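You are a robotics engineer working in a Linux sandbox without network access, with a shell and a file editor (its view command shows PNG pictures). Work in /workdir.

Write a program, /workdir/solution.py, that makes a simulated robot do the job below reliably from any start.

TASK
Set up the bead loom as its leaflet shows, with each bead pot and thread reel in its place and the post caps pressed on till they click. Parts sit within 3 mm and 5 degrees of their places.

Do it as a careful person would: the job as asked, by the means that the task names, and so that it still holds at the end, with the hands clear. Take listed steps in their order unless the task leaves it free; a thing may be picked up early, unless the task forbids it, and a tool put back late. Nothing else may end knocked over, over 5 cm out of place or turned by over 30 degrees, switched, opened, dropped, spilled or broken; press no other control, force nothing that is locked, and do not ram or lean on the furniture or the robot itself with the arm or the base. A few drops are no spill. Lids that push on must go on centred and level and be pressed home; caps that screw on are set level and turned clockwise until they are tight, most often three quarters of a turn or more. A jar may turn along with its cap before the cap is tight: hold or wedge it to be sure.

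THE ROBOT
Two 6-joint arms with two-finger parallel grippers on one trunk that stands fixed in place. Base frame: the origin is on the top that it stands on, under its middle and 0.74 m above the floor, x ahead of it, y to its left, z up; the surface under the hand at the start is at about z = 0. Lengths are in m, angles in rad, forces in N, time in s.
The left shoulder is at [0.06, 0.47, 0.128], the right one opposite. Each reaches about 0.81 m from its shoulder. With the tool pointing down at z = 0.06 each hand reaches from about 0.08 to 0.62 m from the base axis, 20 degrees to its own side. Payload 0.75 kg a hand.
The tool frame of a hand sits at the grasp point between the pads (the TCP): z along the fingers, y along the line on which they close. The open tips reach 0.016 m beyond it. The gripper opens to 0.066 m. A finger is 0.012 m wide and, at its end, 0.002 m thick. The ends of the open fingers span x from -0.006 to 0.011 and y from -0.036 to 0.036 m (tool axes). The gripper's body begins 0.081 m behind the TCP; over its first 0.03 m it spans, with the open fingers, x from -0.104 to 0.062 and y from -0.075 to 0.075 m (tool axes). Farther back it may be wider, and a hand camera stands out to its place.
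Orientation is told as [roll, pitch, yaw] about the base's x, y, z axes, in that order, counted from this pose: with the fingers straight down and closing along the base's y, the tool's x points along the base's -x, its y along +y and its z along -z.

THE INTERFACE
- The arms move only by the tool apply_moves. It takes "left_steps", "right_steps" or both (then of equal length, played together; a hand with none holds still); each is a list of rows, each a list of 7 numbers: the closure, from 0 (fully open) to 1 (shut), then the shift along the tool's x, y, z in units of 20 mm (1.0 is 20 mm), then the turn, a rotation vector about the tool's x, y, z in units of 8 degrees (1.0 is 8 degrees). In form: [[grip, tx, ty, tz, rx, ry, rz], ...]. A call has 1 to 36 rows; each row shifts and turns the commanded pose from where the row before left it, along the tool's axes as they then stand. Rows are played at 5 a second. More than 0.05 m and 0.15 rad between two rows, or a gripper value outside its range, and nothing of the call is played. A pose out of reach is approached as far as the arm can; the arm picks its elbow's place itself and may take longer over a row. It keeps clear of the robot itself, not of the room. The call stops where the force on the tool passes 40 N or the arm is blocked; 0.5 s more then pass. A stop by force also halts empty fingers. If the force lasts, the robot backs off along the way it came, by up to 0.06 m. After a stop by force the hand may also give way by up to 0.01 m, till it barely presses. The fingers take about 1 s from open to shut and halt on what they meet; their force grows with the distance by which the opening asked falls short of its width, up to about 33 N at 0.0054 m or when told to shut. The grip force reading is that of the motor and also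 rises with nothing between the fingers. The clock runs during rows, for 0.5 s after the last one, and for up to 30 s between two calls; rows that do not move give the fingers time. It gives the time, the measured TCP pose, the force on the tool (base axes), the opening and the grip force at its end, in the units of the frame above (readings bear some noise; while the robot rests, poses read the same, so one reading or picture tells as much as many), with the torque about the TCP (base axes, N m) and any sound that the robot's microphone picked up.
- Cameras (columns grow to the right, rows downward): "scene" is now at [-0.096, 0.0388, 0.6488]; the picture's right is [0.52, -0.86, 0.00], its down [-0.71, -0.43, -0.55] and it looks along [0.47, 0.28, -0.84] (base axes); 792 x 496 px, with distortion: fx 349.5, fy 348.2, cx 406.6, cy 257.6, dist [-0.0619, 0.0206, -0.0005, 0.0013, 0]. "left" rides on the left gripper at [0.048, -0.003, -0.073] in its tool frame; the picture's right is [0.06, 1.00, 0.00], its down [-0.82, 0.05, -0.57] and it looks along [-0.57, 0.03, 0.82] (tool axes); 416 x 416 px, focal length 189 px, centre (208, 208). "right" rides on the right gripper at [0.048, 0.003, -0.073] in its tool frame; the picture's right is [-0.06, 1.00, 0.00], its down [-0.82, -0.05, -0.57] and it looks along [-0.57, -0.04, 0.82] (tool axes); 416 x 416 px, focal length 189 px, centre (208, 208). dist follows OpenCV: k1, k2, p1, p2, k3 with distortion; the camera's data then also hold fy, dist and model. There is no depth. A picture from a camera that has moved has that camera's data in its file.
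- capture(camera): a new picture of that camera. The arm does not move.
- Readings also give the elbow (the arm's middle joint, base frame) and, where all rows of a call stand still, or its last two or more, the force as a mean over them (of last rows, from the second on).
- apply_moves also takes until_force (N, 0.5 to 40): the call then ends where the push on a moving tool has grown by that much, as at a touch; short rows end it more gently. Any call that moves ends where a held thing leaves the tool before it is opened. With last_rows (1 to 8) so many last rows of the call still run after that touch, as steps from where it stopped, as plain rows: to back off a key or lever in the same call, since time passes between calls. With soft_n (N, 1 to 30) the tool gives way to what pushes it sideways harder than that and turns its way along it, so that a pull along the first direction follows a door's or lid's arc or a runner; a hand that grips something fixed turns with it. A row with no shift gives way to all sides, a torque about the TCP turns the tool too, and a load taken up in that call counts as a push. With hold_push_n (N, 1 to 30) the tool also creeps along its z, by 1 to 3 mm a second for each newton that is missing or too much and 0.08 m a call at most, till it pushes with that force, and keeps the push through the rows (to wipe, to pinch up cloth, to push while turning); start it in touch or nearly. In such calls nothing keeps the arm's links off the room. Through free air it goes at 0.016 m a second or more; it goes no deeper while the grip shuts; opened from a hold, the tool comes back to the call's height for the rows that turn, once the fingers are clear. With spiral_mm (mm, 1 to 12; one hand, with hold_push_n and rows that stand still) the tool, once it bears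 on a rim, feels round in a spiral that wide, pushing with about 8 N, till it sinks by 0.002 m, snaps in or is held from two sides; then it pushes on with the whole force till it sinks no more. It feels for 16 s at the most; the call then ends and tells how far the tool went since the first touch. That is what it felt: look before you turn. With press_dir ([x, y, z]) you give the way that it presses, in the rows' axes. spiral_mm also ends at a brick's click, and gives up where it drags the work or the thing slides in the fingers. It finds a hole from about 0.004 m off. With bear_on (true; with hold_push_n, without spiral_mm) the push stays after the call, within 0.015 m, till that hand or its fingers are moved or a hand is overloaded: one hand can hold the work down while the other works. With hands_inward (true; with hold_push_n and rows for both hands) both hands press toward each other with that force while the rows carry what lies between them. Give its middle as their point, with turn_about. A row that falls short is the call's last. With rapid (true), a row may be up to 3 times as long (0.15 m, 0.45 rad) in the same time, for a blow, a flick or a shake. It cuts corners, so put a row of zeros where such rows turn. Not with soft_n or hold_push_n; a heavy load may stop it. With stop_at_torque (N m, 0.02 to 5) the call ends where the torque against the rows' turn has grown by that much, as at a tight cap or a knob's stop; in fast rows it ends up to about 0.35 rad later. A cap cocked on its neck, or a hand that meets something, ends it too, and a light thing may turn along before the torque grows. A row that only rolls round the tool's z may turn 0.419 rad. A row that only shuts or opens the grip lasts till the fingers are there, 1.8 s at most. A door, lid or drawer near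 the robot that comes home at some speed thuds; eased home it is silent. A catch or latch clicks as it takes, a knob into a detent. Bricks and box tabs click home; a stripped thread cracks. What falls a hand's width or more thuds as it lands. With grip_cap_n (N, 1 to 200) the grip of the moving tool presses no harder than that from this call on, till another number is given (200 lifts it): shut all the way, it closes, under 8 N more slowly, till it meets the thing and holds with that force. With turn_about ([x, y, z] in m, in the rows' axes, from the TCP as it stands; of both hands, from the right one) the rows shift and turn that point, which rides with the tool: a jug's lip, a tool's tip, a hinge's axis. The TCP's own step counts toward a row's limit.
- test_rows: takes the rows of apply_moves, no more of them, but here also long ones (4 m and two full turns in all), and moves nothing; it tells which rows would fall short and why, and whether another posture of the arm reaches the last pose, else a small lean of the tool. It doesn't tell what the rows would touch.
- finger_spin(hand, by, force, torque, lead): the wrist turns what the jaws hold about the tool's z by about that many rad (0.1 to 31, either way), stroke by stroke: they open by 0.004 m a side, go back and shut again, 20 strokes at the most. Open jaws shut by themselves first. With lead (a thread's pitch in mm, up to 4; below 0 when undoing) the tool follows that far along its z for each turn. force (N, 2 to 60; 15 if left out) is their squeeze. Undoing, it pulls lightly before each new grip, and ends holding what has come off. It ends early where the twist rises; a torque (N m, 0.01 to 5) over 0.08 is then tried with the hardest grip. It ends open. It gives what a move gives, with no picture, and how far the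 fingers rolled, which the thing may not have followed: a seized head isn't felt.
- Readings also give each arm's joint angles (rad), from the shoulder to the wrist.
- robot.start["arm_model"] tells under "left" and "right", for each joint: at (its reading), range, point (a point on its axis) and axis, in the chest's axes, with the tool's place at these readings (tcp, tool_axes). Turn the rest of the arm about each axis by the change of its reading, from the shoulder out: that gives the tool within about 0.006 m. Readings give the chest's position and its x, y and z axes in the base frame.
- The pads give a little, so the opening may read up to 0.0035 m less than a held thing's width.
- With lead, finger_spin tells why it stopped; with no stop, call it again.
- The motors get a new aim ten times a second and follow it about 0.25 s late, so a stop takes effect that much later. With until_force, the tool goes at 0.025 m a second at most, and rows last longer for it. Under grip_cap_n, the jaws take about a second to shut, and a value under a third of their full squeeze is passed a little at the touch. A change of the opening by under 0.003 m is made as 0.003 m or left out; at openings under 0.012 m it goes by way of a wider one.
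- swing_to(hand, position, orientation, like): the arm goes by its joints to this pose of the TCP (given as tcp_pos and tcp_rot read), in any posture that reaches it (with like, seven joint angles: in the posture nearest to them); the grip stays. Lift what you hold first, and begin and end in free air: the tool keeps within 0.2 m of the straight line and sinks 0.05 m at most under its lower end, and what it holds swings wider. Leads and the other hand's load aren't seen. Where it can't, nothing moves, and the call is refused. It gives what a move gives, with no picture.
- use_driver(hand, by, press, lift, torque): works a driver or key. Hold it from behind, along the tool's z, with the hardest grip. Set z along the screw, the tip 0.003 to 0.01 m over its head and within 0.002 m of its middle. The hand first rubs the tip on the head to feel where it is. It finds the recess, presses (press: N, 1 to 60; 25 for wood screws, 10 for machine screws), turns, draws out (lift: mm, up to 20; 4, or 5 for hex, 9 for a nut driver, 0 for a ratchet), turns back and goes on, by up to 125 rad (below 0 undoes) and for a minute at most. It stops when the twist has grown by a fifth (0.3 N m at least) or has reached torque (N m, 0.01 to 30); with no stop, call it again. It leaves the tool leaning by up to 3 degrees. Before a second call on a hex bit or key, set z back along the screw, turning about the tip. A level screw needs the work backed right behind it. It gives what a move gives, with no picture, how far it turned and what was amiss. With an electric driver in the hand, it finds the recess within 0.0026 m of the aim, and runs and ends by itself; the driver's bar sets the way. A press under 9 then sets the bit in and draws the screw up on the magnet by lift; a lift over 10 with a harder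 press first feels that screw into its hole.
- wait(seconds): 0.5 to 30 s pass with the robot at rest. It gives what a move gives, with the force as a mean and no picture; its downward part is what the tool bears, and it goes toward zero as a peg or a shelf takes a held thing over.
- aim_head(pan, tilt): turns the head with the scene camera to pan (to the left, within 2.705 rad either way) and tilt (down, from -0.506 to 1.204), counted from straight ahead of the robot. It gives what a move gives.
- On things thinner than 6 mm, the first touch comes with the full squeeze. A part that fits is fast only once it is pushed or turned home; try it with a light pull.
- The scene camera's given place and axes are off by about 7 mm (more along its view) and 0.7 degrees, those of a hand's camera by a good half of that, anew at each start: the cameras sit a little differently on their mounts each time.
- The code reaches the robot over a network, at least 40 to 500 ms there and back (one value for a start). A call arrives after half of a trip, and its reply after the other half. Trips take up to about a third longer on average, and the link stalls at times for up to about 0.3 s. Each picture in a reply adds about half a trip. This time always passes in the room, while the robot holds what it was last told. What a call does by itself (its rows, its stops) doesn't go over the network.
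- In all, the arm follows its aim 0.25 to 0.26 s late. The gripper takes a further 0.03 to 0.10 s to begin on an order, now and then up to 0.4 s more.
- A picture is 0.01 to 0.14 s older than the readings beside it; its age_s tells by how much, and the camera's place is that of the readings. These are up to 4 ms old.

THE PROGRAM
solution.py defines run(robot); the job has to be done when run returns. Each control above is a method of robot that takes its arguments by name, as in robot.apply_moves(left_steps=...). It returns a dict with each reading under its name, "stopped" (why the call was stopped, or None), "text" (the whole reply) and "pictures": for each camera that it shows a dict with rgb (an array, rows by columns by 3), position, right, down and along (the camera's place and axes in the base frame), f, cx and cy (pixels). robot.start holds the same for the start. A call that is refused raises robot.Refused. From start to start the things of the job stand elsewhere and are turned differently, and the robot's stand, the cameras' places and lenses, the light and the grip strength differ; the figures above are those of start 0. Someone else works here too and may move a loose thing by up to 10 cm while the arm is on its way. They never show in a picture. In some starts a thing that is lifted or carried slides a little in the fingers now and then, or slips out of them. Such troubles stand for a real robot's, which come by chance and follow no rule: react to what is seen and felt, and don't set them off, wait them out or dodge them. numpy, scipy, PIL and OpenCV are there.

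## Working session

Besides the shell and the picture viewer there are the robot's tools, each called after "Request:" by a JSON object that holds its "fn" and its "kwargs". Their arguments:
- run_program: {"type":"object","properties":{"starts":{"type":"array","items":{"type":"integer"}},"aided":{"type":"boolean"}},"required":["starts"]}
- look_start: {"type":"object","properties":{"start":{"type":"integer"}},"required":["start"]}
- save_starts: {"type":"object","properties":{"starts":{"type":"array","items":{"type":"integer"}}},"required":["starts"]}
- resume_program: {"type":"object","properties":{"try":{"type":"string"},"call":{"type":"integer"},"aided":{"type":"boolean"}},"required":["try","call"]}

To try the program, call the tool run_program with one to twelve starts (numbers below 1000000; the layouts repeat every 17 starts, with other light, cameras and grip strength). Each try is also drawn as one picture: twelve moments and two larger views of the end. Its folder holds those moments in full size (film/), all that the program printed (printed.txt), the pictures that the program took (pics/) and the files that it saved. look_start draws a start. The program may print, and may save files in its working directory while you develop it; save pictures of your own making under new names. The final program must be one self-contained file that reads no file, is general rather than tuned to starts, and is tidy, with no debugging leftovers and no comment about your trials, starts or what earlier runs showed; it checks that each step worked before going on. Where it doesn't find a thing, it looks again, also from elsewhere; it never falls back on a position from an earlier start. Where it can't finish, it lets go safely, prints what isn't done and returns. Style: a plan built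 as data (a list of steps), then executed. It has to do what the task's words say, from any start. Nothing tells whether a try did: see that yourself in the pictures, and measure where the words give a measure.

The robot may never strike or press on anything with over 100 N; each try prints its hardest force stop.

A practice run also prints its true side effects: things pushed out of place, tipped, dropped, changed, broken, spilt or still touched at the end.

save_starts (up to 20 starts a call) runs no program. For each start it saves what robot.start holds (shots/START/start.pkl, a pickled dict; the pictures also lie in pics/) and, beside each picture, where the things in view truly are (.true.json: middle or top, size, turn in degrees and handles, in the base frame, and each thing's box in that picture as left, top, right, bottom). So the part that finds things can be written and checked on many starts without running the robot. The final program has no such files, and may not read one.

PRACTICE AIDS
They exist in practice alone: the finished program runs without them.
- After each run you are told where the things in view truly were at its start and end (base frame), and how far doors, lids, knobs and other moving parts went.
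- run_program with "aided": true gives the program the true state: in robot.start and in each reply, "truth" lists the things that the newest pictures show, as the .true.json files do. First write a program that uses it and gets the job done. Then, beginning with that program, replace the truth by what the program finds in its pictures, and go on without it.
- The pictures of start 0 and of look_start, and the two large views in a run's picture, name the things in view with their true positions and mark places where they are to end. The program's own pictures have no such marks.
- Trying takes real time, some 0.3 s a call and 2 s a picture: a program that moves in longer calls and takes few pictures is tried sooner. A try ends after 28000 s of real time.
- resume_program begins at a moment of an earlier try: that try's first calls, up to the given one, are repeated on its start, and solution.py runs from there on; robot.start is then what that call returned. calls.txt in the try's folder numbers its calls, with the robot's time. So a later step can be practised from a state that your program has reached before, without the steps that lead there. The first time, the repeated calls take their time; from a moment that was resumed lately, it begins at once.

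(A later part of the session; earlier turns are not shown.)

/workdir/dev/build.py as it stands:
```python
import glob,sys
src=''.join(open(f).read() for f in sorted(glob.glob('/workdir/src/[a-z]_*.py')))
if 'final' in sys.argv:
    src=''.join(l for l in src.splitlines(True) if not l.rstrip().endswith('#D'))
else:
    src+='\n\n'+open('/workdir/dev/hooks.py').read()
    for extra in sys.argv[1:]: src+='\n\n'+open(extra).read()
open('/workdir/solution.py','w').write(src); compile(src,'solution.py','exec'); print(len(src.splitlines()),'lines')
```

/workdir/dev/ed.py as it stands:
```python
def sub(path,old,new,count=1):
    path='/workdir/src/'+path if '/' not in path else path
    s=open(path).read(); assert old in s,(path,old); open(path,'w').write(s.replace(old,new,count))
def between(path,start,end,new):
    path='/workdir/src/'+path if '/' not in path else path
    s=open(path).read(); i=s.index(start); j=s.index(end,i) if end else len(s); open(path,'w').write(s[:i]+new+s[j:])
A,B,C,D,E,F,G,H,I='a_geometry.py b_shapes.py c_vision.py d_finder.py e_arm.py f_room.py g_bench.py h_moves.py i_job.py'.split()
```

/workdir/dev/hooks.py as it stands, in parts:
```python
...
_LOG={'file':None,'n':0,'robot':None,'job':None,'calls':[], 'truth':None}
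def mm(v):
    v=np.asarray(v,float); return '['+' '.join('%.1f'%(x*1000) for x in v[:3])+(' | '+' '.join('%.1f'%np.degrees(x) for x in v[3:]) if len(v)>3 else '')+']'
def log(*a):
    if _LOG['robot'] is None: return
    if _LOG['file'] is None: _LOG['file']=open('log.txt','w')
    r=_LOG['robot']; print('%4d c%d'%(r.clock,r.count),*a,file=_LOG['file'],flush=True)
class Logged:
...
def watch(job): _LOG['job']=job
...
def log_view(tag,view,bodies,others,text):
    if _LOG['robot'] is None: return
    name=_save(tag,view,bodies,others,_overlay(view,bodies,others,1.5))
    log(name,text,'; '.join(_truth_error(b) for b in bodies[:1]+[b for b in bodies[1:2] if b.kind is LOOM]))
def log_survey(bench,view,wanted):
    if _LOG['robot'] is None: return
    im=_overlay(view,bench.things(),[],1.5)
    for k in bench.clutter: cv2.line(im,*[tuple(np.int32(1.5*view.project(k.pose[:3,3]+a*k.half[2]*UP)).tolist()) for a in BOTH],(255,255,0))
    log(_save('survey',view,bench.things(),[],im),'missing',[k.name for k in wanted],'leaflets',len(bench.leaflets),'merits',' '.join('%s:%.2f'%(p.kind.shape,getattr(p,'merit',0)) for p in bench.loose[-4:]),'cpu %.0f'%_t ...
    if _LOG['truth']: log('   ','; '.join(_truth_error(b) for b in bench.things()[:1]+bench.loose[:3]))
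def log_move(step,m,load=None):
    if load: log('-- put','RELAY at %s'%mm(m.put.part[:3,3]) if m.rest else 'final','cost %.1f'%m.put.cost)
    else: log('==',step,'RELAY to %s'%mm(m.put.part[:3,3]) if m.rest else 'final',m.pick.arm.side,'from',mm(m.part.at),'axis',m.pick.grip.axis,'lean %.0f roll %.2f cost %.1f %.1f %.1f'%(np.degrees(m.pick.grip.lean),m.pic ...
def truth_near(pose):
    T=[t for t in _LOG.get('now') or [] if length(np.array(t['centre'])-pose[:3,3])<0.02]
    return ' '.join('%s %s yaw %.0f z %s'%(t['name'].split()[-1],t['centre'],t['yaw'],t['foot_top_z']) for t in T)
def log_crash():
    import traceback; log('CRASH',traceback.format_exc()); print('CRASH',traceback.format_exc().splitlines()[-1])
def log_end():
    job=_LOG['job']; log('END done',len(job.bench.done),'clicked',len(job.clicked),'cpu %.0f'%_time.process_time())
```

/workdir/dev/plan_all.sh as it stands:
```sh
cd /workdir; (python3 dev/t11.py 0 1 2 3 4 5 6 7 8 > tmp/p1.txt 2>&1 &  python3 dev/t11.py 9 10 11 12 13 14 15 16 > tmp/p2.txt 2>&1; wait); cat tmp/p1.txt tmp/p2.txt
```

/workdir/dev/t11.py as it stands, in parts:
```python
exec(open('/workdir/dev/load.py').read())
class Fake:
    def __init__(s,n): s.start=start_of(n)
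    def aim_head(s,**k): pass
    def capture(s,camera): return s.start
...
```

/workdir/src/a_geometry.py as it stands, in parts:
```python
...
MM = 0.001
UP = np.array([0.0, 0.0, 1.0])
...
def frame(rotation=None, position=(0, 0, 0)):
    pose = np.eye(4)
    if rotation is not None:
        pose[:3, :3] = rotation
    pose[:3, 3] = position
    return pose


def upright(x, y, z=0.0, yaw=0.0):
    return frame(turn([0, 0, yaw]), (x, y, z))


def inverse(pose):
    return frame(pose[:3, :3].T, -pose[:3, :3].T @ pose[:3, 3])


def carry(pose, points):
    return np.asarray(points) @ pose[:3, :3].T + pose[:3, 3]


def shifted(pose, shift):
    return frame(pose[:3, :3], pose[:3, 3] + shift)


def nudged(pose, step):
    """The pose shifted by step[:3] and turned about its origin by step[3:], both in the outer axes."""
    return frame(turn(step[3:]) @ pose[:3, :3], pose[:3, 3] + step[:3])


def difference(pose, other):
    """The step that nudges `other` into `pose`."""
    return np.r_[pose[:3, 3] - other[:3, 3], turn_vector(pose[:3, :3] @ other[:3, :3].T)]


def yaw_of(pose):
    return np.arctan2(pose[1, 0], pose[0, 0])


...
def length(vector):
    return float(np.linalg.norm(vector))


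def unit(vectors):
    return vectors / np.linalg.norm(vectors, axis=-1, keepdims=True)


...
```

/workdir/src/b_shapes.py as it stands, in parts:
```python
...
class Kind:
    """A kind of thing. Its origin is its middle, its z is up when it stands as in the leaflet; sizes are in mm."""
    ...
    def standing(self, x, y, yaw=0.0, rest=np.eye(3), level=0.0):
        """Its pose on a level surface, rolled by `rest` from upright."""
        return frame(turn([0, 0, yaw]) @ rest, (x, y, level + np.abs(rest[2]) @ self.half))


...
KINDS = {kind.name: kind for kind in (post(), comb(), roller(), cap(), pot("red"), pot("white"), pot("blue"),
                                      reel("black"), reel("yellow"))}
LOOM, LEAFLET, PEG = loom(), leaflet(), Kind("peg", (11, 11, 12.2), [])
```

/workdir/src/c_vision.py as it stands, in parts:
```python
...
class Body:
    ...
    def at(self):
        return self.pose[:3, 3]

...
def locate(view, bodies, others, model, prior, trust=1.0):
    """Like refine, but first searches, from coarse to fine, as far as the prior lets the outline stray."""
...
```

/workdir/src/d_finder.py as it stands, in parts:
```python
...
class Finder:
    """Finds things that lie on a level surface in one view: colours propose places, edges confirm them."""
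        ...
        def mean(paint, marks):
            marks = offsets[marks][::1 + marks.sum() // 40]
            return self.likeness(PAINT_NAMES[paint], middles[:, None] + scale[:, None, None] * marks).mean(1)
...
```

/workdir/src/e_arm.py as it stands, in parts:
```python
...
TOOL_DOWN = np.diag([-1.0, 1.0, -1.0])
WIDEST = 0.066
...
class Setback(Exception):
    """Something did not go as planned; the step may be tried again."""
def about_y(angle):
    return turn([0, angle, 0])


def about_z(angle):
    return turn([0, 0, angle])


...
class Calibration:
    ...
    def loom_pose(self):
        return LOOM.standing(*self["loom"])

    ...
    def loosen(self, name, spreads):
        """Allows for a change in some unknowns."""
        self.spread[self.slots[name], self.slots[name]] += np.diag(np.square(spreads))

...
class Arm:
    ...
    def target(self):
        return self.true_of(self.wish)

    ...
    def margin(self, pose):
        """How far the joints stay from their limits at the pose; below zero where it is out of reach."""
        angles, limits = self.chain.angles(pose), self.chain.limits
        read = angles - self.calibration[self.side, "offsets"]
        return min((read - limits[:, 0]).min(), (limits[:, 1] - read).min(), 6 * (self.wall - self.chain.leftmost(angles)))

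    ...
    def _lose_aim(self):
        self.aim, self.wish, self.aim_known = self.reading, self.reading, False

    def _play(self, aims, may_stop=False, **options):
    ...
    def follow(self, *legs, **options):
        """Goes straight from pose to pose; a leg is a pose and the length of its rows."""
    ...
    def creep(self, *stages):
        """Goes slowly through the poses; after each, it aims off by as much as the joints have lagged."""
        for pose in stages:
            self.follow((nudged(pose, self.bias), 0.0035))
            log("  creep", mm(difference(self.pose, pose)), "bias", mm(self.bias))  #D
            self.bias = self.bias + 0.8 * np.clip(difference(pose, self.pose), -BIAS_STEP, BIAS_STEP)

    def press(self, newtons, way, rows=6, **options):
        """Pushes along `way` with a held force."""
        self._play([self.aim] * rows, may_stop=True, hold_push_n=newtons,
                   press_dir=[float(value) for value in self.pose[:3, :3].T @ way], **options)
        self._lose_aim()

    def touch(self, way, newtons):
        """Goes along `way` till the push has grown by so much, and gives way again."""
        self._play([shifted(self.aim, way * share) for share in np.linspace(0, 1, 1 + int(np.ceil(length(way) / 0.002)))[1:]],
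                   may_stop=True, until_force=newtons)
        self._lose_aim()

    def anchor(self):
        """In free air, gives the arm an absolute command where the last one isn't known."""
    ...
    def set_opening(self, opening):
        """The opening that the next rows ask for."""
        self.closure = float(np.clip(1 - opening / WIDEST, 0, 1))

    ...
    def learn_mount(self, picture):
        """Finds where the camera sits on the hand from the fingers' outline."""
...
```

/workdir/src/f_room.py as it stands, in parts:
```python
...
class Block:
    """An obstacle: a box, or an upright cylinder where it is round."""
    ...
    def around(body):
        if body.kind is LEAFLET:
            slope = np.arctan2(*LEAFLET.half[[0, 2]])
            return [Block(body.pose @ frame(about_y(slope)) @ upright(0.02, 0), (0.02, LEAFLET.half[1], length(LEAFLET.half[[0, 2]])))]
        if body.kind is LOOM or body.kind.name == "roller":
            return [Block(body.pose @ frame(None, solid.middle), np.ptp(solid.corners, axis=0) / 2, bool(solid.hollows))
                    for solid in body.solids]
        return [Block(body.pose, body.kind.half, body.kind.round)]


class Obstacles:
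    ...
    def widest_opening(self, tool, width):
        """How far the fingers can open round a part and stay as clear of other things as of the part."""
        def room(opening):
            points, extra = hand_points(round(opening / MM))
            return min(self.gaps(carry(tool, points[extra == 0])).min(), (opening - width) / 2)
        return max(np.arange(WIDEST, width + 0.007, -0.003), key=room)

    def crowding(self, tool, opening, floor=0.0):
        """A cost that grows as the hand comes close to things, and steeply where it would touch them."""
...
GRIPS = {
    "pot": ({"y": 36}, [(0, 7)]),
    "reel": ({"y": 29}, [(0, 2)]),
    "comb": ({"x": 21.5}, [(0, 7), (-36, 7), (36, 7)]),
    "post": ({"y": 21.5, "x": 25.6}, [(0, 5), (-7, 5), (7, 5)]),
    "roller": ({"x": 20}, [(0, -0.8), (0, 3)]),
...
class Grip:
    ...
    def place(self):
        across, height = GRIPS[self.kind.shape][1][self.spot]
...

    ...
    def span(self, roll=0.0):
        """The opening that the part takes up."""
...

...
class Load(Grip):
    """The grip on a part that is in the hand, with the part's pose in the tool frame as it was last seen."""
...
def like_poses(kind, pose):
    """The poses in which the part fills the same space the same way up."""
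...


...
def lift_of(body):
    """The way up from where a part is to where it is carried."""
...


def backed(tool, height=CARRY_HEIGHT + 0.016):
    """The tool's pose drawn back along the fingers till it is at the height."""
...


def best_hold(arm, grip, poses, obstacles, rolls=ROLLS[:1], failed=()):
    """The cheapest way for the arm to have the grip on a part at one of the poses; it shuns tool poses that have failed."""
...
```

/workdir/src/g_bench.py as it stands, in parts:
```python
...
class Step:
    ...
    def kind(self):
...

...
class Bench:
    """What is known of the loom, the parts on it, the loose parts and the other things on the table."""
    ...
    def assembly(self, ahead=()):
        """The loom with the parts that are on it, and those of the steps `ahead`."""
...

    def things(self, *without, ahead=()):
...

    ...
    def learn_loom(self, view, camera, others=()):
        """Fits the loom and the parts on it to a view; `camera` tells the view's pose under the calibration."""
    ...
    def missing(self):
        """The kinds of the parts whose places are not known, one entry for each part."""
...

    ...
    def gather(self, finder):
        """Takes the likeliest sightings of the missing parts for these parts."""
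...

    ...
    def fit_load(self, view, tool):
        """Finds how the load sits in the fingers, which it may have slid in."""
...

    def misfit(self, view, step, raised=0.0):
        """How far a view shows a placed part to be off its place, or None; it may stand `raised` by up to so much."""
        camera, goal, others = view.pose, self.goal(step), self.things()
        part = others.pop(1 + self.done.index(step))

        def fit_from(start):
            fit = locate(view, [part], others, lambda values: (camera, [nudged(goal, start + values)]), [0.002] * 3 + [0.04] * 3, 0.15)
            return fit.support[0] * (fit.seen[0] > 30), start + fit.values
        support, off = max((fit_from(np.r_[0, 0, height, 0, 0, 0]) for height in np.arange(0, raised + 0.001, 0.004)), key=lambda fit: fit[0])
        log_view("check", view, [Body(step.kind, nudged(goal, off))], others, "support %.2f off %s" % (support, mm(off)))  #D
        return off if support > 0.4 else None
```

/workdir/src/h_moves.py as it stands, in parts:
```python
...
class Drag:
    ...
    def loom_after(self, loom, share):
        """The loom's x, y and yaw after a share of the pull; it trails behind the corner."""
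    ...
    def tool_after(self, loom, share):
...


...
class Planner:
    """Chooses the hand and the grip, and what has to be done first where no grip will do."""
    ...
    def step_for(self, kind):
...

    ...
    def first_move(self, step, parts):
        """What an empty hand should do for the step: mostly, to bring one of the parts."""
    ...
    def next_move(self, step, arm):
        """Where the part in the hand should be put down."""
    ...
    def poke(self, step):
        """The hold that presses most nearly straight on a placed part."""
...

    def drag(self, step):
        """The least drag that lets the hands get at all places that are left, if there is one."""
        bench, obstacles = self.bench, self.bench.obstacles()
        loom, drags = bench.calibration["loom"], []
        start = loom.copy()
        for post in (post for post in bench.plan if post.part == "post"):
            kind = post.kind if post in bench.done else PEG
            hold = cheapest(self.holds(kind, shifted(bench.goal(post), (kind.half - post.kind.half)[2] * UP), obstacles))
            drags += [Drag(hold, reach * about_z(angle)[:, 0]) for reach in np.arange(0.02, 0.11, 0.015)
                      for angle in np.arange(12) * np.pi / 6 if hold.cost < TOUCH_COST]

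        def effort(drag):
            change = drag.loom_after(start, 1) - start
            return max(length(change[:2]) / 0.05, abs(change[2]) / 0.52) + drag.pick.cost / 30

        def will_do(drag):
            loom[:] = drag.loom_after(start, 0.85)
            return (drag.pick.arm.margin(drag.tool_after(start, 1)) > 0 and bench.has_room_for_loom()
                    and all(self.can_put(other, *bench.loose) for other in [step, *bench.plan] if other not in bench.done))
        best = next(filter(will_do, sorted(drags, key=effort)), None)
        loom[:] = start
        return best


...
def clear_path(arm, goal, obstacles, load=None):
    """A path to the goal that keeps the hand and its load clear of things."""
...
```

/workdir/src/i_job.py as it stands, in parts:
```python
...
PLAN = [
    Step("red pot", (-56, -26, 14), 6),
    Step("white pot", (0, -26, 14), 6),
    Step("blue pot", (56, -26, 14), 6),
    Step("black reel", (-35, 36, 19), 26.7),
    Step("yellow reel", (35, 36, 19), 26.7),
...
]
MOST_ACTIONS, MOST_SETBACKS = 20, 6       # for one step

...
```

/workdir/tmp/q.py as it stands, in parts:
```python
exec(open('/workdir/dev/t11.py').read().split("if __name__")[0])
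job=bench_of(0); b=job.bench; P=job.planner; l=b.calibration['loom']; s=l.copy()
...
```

```bash
cd /workdir && cat > tmp/e6.py <<'E'
import sys; sys.path.insert(0,'dev')
from ed import *
sub(F,'''        if body.kind is LOOM or body.kind.name == "roller":
            return [Block(body.pose @ frame(None, solid.middle), np.ptp(solid.corners, axis=0) / 2, bool(solid.hollows))
                    for solid in body.solids]
        return [Block(body.pose, body.kind.half, body.kind.round)]''','''        if len(body.solids) > 3:
            return [Block(body.pose @ frame(None, solid.middle), np.ptp(solid.corners, axis=0) / 2, bool(solid.hollows))
                    for solid in body.solids]
        return [Block(body.pose, body.kind.half, body.kind.round)]''')
sub(H,"np.arange(0.02, 0.11, 0.015)","np.arange(0.02, 0.15, 0.015)")
sub(E,'''            log("  creep", mm(difference(self.pose, pose)), "bias", mm(self.bias))  #D
''','''            log("  creep", mm(difference(self.pose, pose)), "bias", mm(self.bias))  #D
            if self.pose[2, 3] > pose[2, 3] + 0.007:
                raise Setback(f"the {self.side} hand has come down on something")
''')
between(G,"    def misfit(",None,'''    def shows_in_place(self, view, step):
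        """Whether a view shows the step's part in its place, rather than off it or not fully in."""
        camera, goal, others = view.pose, self.goal(step), self.things()
        part = others.pop(1 + self.done.index(step))

        def fit_from(start):
            fit = locate(view, [part], others, lambda values: (camera, [nudged(goal, start + values)]), [0.002] * 3 + [0.04] * 3, 0.15)
            return fit.support[0] * (fit.seen[0] > 30) - 8 * start[2], start + fit.values
        support, off = max((fit_from(np.r_[0, 0, height, 0, 0, 0]) for height in (0, 0.005, 0.01)), key=lambda fit: fit[0])
        log_view("check", view, [Body(step.kind, nudged(goal, off))], others, "%s support %.2f off %s" % (step, support, mm(off)))  #D
        return support > 0.5 and length(off[:3]) < 0.0025 and length(off[3:]) < np.radians(4)

    def reopen(self, step):
        """Counts the step's part as loose again, lying somehow on its place."""
        self.done.remove(step)
        self.loose.append(Body(step.kind, shifted(self.goal(step), 0.004 * UP), askew=True))
''')
open('/workdir/src/'+H,'a').write('''

def viewpoints(arm, spots, heights, obstacles, most):
    """Tool poses from which the hand's camera looks at one of the spots, in postures that differ as much as may be."""
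    poses, taken = [], []
    for spot, height, yaw, lean in itertools.product(spots, heights, np.arange(-3, 3.1, 0.5), (-0.6, -0.3, 0, 0.3)):
        rotation = about_z(yaw) @ about_y(lean) @ TOOL_DOWN
        sight = rotation @ unit(np.array([-0.35, 0, 1]))
        pose = frame(rotation, spot + sight * (height - spot[2]) / sight[2])
        if arm.margin(pose) > 0.12 and abs(arm.chain.angles(pose)[5]) < 1.8 and obstacles.crowding(pose, WIDEST) == 0:
            poses.append(pose)
    angles = np.reshape([arm.chain.angles(pose) for pose in poses], (-1, 6)) * [2, 2, 2, 1, 1, 0.5]
    while len(taken) < min(most, len(poses)):
        apart = np.linalg.norm(angles[:, None] - (angles[taken] if taken else angles.mean(0)), axis=2).min(1)
        taken.append(apart.argmax() if taken else apart.argmin())
    return [poses[number] for number in taken]
''')
between(I,"MOST_ACTIONS, MOST_SETBACKS",None,'''MOST_ACTIONS, MOST_SETBACKS = 30, 6       # for one step
HUNTING_SPOTS = [(0.14, 0.05), (0.42, 0.05), (0.2, 0.3), (0.42, 0.36), (0.42, -0.2), (0.2, -0.17)]


class Job:
    def __init__(self, robot, plan):
        self.plan, self.bench = plan, Bench(robot, plan)
        self.planner, self.troubles = Planner(self.bench), (Setback, robot.Refused, np.linalg.LinAlgError)
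        self.active, self.clicked, self.ready = None, [], False

    # ------------------------------------------------------------ getting about

    def travel(self, arm, goal):
        if self.active not in (None, arm):
            self.park(self.active)
        self.active = arm
        arm.anchor()
        arm.follow(*((pose, 0.045) for pose in clear_path(arm, goal, self.bench.obstacles(), self.bench.load)))

    def park(self, arm):
        self.travel(arm, frame(TOOL_DOWN, (0.27, arm.chain.shoulder[1], 0.27)))
        self.active = arm if self.bench.load else None

    def withdraw(self):
        """Takes the working hand up and out of the way from wherever it has got to."""
        bench, arm = self.bench, self.active
        if arm:
            if bench.load and arm.width < bench.load.width / 2:
                bench.load = None
            if not bench.load and arm.closure == 1:
                arm.grip(arm.width + 0.012)
            pose = arm.pose
            arm.follow((shifted(pose, lift_of(bench.load.body(pose))) if bench.load else backed(pose), 0.015), may_stop=True)
            self.park(arm)

    # ------------------------------------------------------------ looking

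    def survey(self):
        self.withdraw()
        self.bench.survey()

    def look_at_loom(self, arm):
        """Brings the loom's pose and the load's up to date. Gives the view, if the loom is in it."""
        bench, (view, tool) = self.bench, arm.look()
        seen = bench.learn_loom(view, lambda: tool() @ arm.mount, [bench.load.body(tool())] if bench.load else [])
        if bench.load:
            bench.fit_load(view, tool())
        log_view("loom", view, ([bench.load.body(tool())] if bench.load else []) + bench.assembly(), [], "seen %s %s" % (seen, bench.last_support))  #D
        return view if seen else None

    def check_loom(self, arm):
        if not self.look_at_loom(arm):
            raise Setback("the loom is not where it was")

    def views_of(self, spot, heights, most):
        """Pairs of an arm and a pose that looks at the spot, those of the nearer arm first."""
        arms = sorted(self.bench.arms, key=lambda arm: length(arm.chain.shoulder - spot) - 0.15 * (arm is self.active))
        return [(arm, pose) for arm in arms for pose in viewpoints(arm, [spot], heights, self.bench.obstacles(), most)][:most]

    def calibrate(self, arm):
        spots = carry(self.bench.calibration.loom_pose(), [(x, 0, 0) for x in (-0.11, 0, 0.11)])
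        poses, good = viewpoints(arm, spots, (0.15, 0.2), self.bench.obstacles(), 5), 0
        for pose in poses:
            if good < 3:
                self.travel(arm, pose)
                good += self.look_at_loom(arm) is not None
        if poses and not good:
            raise Setback(f"the {arm.side} hand does not see the loom")

    def hunt(self):
        """Looks through the hands' cameras for the parts that the head has not found."""
        for x, y in HUNTING_SPOTS:
            for arm, pose in self.views_of(np.array([x, y, 0]), [0.19], 1) if self.bench.missing() else ():
                self.travel(arm, pose)
                view, _ = arm.look()
                self.bench.gather(Finder(view, self.bench.assembly()))
                log_survey(self.bench, view, self.bench.missing())  #D

    def prepare(self):
        """Finds everything, and learns where the hands truly are from how they see the loom."""
        for arm in self.bench.arms:
            self.park(arm)
        self.survey()
        for arm in self.bench.arms:
            self.calibrate(arm)
        self.survey()
        self.hunt()
        self.ready = True

    def unconfirmed(self, steps):
        """Those of the steps whose parts are not seen in their places from any of several viewpoints."""
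        bench, seen = self.bench, False
        for arm, pose in self.views_of(np.mean([bench.goal(step)[:3, 3] for step in steps], 0), [0.16], 3):
            self.travel(arm, pose)
            view = self.look_at_loom(arm)
            if view:
                steps, seen = [step for step in steps if not bench.shows_in_place(view, step)], True
            if not steps:
                break
        if not seen:
            raise Setback("the loom is not where it was")
        return steps

    def looks_right(self, step):
        view = self.look_at_loom(self.active)
        return bool(view) and self.bench.shows_in_place(view, step) or not self.unconfirmed([step])

    # ------------------------------------------------------------ taking hold and letting go

    def hover(self, hold, obstacles):
        """Comes down to just above what is to be held, with the fingers as wide as there is room for."""
        arm, level = hold.arm, hold.tool[2, 3] + hold.grip.depth + 0.02
        if arm.target[2, 3] > level + 0.015:
            arm.set_opening(obstacles.widest_opening(hold.tool, hold.grip.span(hold.roll)))
            arm.follow((backed(hold.tool, level + 0.025), 0.025))
            arm.follow((backed(hold.tool, level), 0.008))

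    def close_on(self, hold, obstacles):
        """Lowers the fingers round the thing and shuts them. Gives the grip that they have got."""
        arm, grip, tool = hold.arm, hold.grip, hold.tool
        self.hover(hold, obstacles)
        heights = [grip.depth + 0.007, *(height for height in (0.016, 0.006, 0) if height < grip.depth)]
        arm.creep(*(backed(tool, tool[2, 3] + height) for height in heights))
        slip = carry(inverse(arm.pose), hold.part[:3, 3]) - carry(inverse(tool), hold.part[:3, 3])
        arm.grip(0)
        log("gripped width %.1f off %s" % (arm.width / MM, mm(difference(arm.pose, tool))))  #D
        grip = min((Grip(grip.kind, axis, grip.lean, grip.spot) for axis in GRIPS[grip.kind.shape][0]),
                   key=lambda grip: abs(grip.width - 0.0005 - arm.width))
        if not -0.0038 < arm.width - grip.width < 0.003:
            raise Setback(f"the fingers have not closed on the {grip.kind.name} as they should")
        return Load(grip.kind, grip.axis, grip.lean, grip.spot, shifted(inverse(grip.tool()), slip * [1, 0, 1]))

    def check_load(self, arm):
        if arm.width < self.bench.load.width / 2:
            raise Setback(f"the {self.bench.load.kind.name} has slipped out of the fingers")

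    def let_go(self, arm):
        arm.grip(self.bench.obstacles().widest_opening(arm.pose, arm.width))
        self.bench.load, pose = None, arm.pose
        arm.follow((backed(pose, pose[2, 3] + 0.05), 0.015), (backed(pose), 0.03))

    # ------------------------------------------------------------ actions

    def pick(self, part, hold):
        """Takes the part up, unless it turns out to lie so differently that the move has to be planned anew."""
        bench, arm = self.bench, hold.arm
        arm.set_opening(WIDEST)
        self.travel(arm, backed(hold.tool))
        for shift in () if part.askew else (0.014, 0.005):
            bench.spot(arm, part, shift)
            planned, obstacles = hold, bench.obstacles(part)
            poses = [pose for pose in like_poses(part.kind, part.pose) if length(difference(pose, planned.part)[3:]) < 0.35]
            hold = best_hold(arm, planned.grip, poses, obstacles, [planned.roll])
            if hold.cost > planned.cost + 3 or length(hold.part[:3, 3] - planned.part[:3, 3]) > 0.025:
                return arm.follow((backed(arm.target), 0.03))
            self.hover(hold, obstacles)
        bench.loose.remove(part)
        bench.load = self.close_on(hold, bench.obstacles())
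        bench.load.askew = part.askew
        arm.follow((shifted(hold.tool, lift_of(part)), 0.02))
        self.check_load(arm)

    def stand_on_table(self, hold):
        bench, arm, load = self.bench, hold.arm, self.bench.load
        self.travel(arm, shifted(hold.tool, lift_of(Body(load.kind, hold.part))))
        self.check_load(arm)
        view, tool = arm.look()
        bench.fit_load(view, tool())
        log_view("held", view, [load.body(tool())], [], "")  #D
        if arm.margin(hold.tool) < -0.02:
            return
        arm.follow((shifted(hold.tool, 0.035 * UP), 0.015))
        arm.creep(shifted(hold.tool, 0.02 * UP), shifted(hold.tool, 0.01 * UP))
        arm.follow((nudged(shifted(hold.tool, 0.001 * UP), arm.bias), 0.003))
        arm.touch(-0.008 * UP, 5)
        log("stood", mm(difference(arm.pose, hold.tool)))  #D
        bench.loose.append(Body(load.kind, load.kind.standing(*load.body(arm.pose).at[:2], yaw_of(hold.part))))
        self.let_go(arm)

    def insert(self, hold, step):
        bench, arm, load, depth = self.bench, hold.arm, self.bench.load, step.depth * MM
        like = inverse(bench.goal(step)) @ hold.part

        def tool(height):
            return shifted(bench.goal(step) @ like @ load.tool(), height * UP)

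        def error():
            return difference(load.body(arm.pose).pose, bench.goal(step) @ like)

        def look():
            self.check_load(arm)
            self.check_loom(arm)
            return arm.margin(tool(0)) > -0.02
        self.travel(arm, tool(lift_of(Body(step.kind, hold.part))[2]))
        for _ in range(3):
            if not look():
                return
            arm.anchor()
            arm.follow((tool(depth + 0.035), 0.015))
            arm.creep(tool(depth + 0.019), tool(depth + 0.009))
            look()
            arm.creep(tool(depth + 0.005), tool(depth + 0.0015))
            log("at entry", mm(error()), truth_near(bench.goal(step)))  #D
            if self.push_in(arm, step, tool, error):
                break
            arm.follow((shifted(arm.pose, (depth + 0.04 - error()[2]) * UP), 0.01))
        else:
            raise Setback(f"the {step.part} does not go in")
        self.let_go(arm)
        log("let go", truth_near(bench.goal(step)))  #D
        bench.done.append(step)
        if not self.looks_right(step) and not step.clicks:
            bench.reopen(step)

    def push_in(self, arm, step, tool, error):
        """Lowers the load into its place, feeling for the way where it stalls. Tells whether it has got there."""
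        self.bench.calibration.loosen("loom", [0.0007, 0.0007, 0.004])
        for height in (step.depth * MM - 0.006, -0.002):
            arm.follow((nudged(tool(height), arm.bias), 0.0025), may_stop=True)
            log("entered", mm(error()), arm.force)  #D
            if error()[2] > max(height, 0) + 0.003 or not arm.aim_known:
                arm.press(8, -UP, spiral_mm=3)
                log("spiral", mm(error()), arm.force, [v for k, v in arm.reply.items() if "went" in k])  #D
                self.bench.calibration.loosen("loom", [0.002, 0.002, 0.01])
                if 0.002 < error()[2] < step.depth * MM - 0.003:
                    arm.touch(-(error()[2] + 0.008) * UP, 6)
                break
        return error()[2] < 0.004

    def press_home(self, step, hold):
        """Presses on the part's top with the shut fingertips till it clicks."""
        bench, arm = self.bench, hold.arm
        like = inverse(bench.goal(step)) @ hold.tool

        def tool(height):
            return shifted(bench.goal(step) @ like, height * UP)
        arm.set_opening(WIDEST)
        self.travel(arm, tool(0.055))
        self.check_loom(arm)
        arm.set_opening(0)
        arm.follow((tool(0.04), 0.008))
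        arm.creep(tool(0.024), tool(0.014))
        heard = len(arm.sounds)
        for newtons in (16, 24, 32):
            arm.press(newtons, -UP, rows=8)
            log("pressed", newtons, mm(difference(arm.pose, tool(0))), arm.force, arm.sounds[heard:], truth_near(bench.goal(step)))  #D
            if any("snap" in sound or "click" in sound for sound in arm.sounds[heard:]):
                self.clicked.append(step)
                break
        arm.follow((shifted(arm.pose, 0.02 * UP), 0.01))
        arm.set_opening(WIDEST)
        arm.follow((tool(0.06), 0.015))
        if step not in self.clicked:
            if not self.looks_right(step):
                bench.reopen(step)
            raise Setback(f"the {step.part} has not clicked")

    def drag_loom(self, drag):
        bench, hold, arm = self.bench, drag.pick, drag.pick.arm
        loom, corner = bench.calibration["loom"].copy(), inverse(bench.calibration.loom_pose()) @ hold.part
        arm.set_opening(WIDEST)
        self.travel(arm, backed(hold.tool))
        self.check_loom(arm)
        hold.part = bench.calibration.loom_pose() @ corner
        self.close_on(hold, bench.obstacles())
        arm.follow(*((drag.tool_after(loom, share), 0.004) for share in np.linspace(0.2, 1, 5)))
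        bench.calibration["loom"][:] = drag.loom_after(loom, 1)
        bench.calibration.loosen("loom", [0.006, 0.006, 0.05])
        log("dragged", mm(difference(arm.pose, drag.tool_after(loom, 1))), arm.force)  #D
        self.let_go(arm)
        self.survey()

    # ------------------------------------------------------------ steps

    def is_done(self, step):
        return step in (self.clicked if step.clicks else self.bench.done)

    def choose(self, step):
        """The next action that the step needs, with the hold that it uses."""
        bench = self.bench
        if step in bench.done:
            hold = self.planner.poke(step)
            return hold, lambda: self.press_home(step, hold)
        if bench.load:
            move = self.planner.next_move(step, self.active)
            log_move(step, move, bench.load)  #D
            return move.put, lambda: self.stand_on_table(move.put) if move.rest else self.insert(move.put, step)
        if not any(part.kind is step.kind for part in bench.loose):
            self.hunt()
        parts = [part for part in bench.loose if part.kind is step.kind]
        if not parts:
            raise Setback(f"no {step.part} is in sight")
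        move = self.planner.first_move(step, parts)
        log_move(step, move)  #D
        if isinstance(move, Drag):
            return move.pick, lambda: self.drag_loom(move)
        return move.pick if move.put.arm else move.put, lambda: self.pick(move.part, move.pick)

    def advance(self, step):
        checkpoint(self, step)  #D
        hold, action = self.choose(step)
        if not np.isfinite(hold.cost):
            raise Setback(f"no way was found to bring the {step.part} to its place")
        try:
            action()
        except Setback:
            self.planner.failed.append(hold)
            raise

    def persist(self, name, action, is_done):
        """Repeats the action till its aim is reached, with a fresh look round after each setback."""
        setbacks, stale = 0, False
        for _ in range(MOST_ACTIONS):
            if is_done() or setbacks == MOST_SETBACKS:
                break
            try:
                if stale:
                    self.survey()
                stale = False
                action()
            except self.troubles as setback:
                print(f"{name}: {setback}")
                log("SETBACK", setback)  #D
                setbacks, stale = setbacks + 1, True
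        return is_done()

    def can_begin(self, step):
        """The parts at one end of the loom rest on each other, so each waits for the earlier ones there."""
        return all(self.is_done(other) for other in self.plan[:self.plan.index(step)] if other.place[0] == step.place[0])

    def inspect(self):
        """Looks the whole loom over; what is off its place and bears nothing else becomes a step to do again."""
        bench = self.bench
        groups = [[step for step in bench.done if round(step.place[0] / 150) == third] for third in (-1, 0, 1)]
        self.amiss = [step for group in groups if group for step in self.unconfirmed(group) if step not in self.clicked]
        for step in self.amiss:
            if not any(other.place[0] == step.place[0] and other.place[2] > step.place[2] for other in bench.done):
                bench.reopen(step)

    def empty_hands(self):
        self.withdraw()
        if self.bench.load:
            self.bench.load.askew = True
            self.advance(self.planner.step_for(self.bench.load.kind))
            self.withdraw()

    def execute(self):
        """Works through the plan, and a second time through whatever is then still open. Gives what isn't done."""
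        for arm in self.bench.arms:
            arm.learn_mount(arm.robot.start["pictures"][arm.side])
        if not self.persist("looking round", self.prepare, lambda: self.ready):
            return self.plan
        return self.work()

    def work(self):
        for _ in range(2):
            for step in self.plan:
                if self.can_begin(step) and not self.persist(step, lambda: self.advance(step), lambda: self.is_done(step)):
                    self.persist("letting go", self.empty_hands, lambda: not self.active)
            self.amiss = None
            self.persist("checking", self.inspect, lambda: self.amiss is not None)
            if all(map(self.is_done, self.plan)):
                break
        return [step for step in self.plan if not self.is_done(step) or step in (self.amiss or ())]


def run(robot):
    robot = Logged(robot)  #D
    job = Job(robot, PLAN)
    watch(job)  #D
    undone = job.execute()
    job.persist("letting go", job.empty_hands, lambda: not job.active)
    print("Not done: " + "; ".join(map(str, undone)) if undone else "The loom is set up.")
    log_end()  #D
''')
E
python3 tmp/e6.py
python3 - <<'E'
import sys; sys.path.insert(0,'/workdir/dev')
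from ed import *
Hk='/workdir/dev/hooks.py'
sub(Hk,"    if load: log('-- put'","    if isinstance(m,Drag): log('==',step,'DRAG',m.pick.arm.side,mm(m.pick.part[:3,3]),mm(m.pull))\n    elif not m.pick.arm or not m.put.arm: log('==',step,'NO WAY',mm(m.part.at))\n    elif load: log('-- put'")
sub(Hk,"log('==',step,'RELAY to","log('==',step,m.part.kind.name if m.part.kind is not step.kind else '','ASKEW' if m.part.askew else '','RELAY to")
sub(Hk,"'lean %.0f roll %.2f cost","'spot %d'%m.pick.grip.spot,'lean %.0f roll %.2f cost")
open(Hk,'a').write('''
def checkpoint(job,step):
    """dev: state for resume_program"""
    if _LOG['robot'] is None: return
    b=job.bench; os.makedirs('cp',exist_ok=True)
    def body(p): return (p.kind.name,p.pose,p.askew)
    d=dict(belief=b.calibration.belief,done=[job.plan.index(s) for s in b.done],clicked=[job.plan.index(s) for s in job.clicked],loose=[body(p) for p in b.loose],leaflets=[p.pose for p in b.leaflets],
        clutter=[(k.pose,k.half) for k in b.clutter],head=b.head,active=job.active and job.active.side,load=b.load and (b.load.kind.name,b.load.axis,b.load.lean,b.load.spot,b.load.pose,b.load.askew),
        arms=[{k:getattr(a,k) for k in('aim','wish','aim_known','heading','closure','told_mount','bias','wall','sounds')} for a in b.arms],start={k:v for k,v in _LOG['robot'].start.items() if k!='pictures'})
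    pickle.dump(d,open('cp/%04d.pkl'%_LOG['robot'].count,'wb'))
def restore(robot,path):
    d=pickle.load(open(path,'rb')); now=robot.start
    pic=dict(rgb=np.zeros((4,4,3),np.uint8),f=1,cx=1,cy=1,right=[1,0,0],down=[0,1,0],along=[0,0,1],position=[0,0,0])
    robot.start=dict(d['start'],pictures=dict(left=pic,right=pic)); job=Job(robot,PLAN); b=job.bench; watch(job)
    robot.count=int(os.path.basename(path)[:4])
    b.calibration.belief=d['belief']; b.done=[PLAN[i] for i in d['done']]; job.clicked=[PLAN[i] for i in d['clicked']]
    b.loose=[Body(KINDS[k],p,a) for k,p,a in d['loose']]; b.leaflets=[Body(LEAFLET,p) for p in d['leaflets']]; b.clutter=[Block(*k) for k in d['clutter']]
    b.head=d['head']; b.loom_found=job.ready=True
    if d['load']: b.load=Load(KINDS[d['load'][0]],*d['load'][1:])
    for a,s in zip(b.arms,d['arms']):
        a.__dict__.update(s); a.reply=now
        if a.side==d['active']: job.active=a
    return job
''')
sub('/workdir/dev/t11.py',"class Fake:\n","class Fake:\n    Refused=KeyError\n")
E
python3 dev/build.py
(python3 dev/t11.py 0  > tmp/p1.txt 2>&1 &  python3 dev/t11.py 6 > tmp/p2.txt 2>&1; wait); cat tmp/p1.txt tmp/p2.txt
```

```text
2194 lines
0 wall 0.650 cpu 15 comb(-102, 0) DRAG 2.0 at [313.4 198.0 25.1] by [70.0 121.2 0.0] -> [61. 39. 31.]; p12; p24; R
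6 wall 0.600 cpu 18 R; post(145, 46) DRAG 0.7 at [205.1 215.2 51.0] by [20.0 0.0 0.0] -> [ 7.  3. -5.]; p12; p12
```

```bash
cd /workdir && cat > dev/x_caps.py <<'E'
_full_run=run
def _cap(arm):
    T=[t for t in _LOG['now'] or [] if 'cap' in t['name'] and t['centre'][2]>0.05]
    return T[0] if T else None
def _trials(self,hold,step):
    bench, arm, load, depth = self.bench, hold.arm, self.bench.load, step.depth * MM
    like = inverse(bench.goal(step)) @ hold.part
    rng=np.random.default_rng(_START)
    def tool(height,d=np.zeros(3)): return shifted(bench.goal(step) @ like @ load.tool(), height * UP+d)
    def error(): return difference(load.body(arm.pose).pose, bench.goal(step) @ like)
    def tr():
        c=_cap(arm); P=[t for t in _LOG['now'] or [] if 'post' in t['name'] and 'cap' not in t['name'] and t['centre'][2]>0.045]
        if not c or not P: return 'none'
        d=(np.array(c['centre'])-P[0]['centre']); R=upright(0,0,0,yaw_of(arm.pose))[:3,:3]
        return 'T %s h %.0f postz %.0f'%(mm(np.r_[(R.T@d)[:2],c['centre'][2]-0.083]),1000*(c['foot_top_z'][1]-c['foot_top_z'][0]),1000*P[0]['centre'][2])
    self.travel(arm, tool(0.05))
    for n in range(16):
        s='ABCD'[(n+_START)%4]; a=rng.uniform(0,6.28); d=rng.uniform(0.0005,0.0028)*np.array([np.cos(a),np.sin(a),0])
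        self.check_load(arm); self.check_loom(arm)
        if arm.margin(tool(0))<-0.02: break
        arm.anchor()
        arm.follow((tool(depth + 0.03,d), 0.015))
        arm.creep(tool(depth + 0.019,d), tool(depth + 0.009,d))
        self.check_loom(arm)
        arm.creep(tool(depth + 0.005,d), tool(depth + 0.002,d))
        R=upright(0,0,0,yaw_of(arm.pose))[:3,:3]
        e0,t0,c0=mm(R.T@error()[:3]),tr(),_LOG['robot'].clock
        def ring(k,r): return r*np.array([np.cos(k*np.pi/4),np.sin(k*np.pi/4),0])
        if s=='A': arm.follow((nudged(tool(0.0025,d), arm.bias), 0.002),may_stop=True)
        if s=='B': arm.press(6,-UP,spiral_mm=4)
        if s=='C': arm.follow(*[(nudged(tool(h,d+ring(k,0.003*(k<19))), arm.bias), 0.01) for k,h in enumerate(np.r_[np.linspace(0.009,0.003,16),[0.0025]*4])],may_stop=True)
        if s=='D':
            base=arm.aim
            arm._play([base]*3+[shifted(base,ring(k,0.0035*(k<19))) for k in range(20)],may_stop=True,hold_push_n=3,press_dir=[float(v) for v in arm.pose[:3,:3].T@-UP]); arm._lose_aim()
        log('TRIAL',s,'lean %.0f'%np.degrees(load.lean),'est',e0,t0,'->',mm(R.T@error()[:3]),tr(),'F',arm.force,'dt %.0f'%(_LOG['robot'].clock-c0),arm.sounds,[v[:150] for k,v in arm.reply.items() if isinstance(v,str) and k not in('text',) and 'went' in k+v])
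        if arm.sounds: break
        bench.calibration.loosen("loom", [0.002, 0.002, 0.01])
        arm.follow((shifted(arm.pose, 0.04 * UP), 0.008))
    raise KeyboardInterrupt
def run(robot):
    global _START
    _START=int(os.getcwd().split('start')[-1])
    if _START%17==0: return _full_run(robot)
    robot=Logged(robot); job=Job(robot,PLAN); watch(job); b=job.bench
    try:
        for arm in b.arms: arm.learn_mount(robot.start["pictures"][arm.side])
        job.prepare()
        caps=[np.array(t['centre']) for t in robot.start['truth'] if 'cap' in t['name']]
        post=PLAN[7+_START%4]; cap=PLAN[13+_START%4]
        job.persist(post,lambda: job.advance(post),lambda: job.is_done(post))
        Job.insert=_trials
        keep=[p for p in b.loose if p.kind.name=='cap' and any(length(p.at-c)<0.02 for c in caps)]
        for p in b.loose:
            if p.kind.name=='cap' and p not in keep and keep: p.kind=Kind('cap',p.kind.size,p.kind.solids)
        b.missing=lambda: []
        for _ in range(8): job.advance(cap)
    except KeyboardInterrupt: pass
    except Exception: log_crash()
    log_end()
E
python3 dev/build.py dev/x_caps.py
```

```text
2255 lines
```

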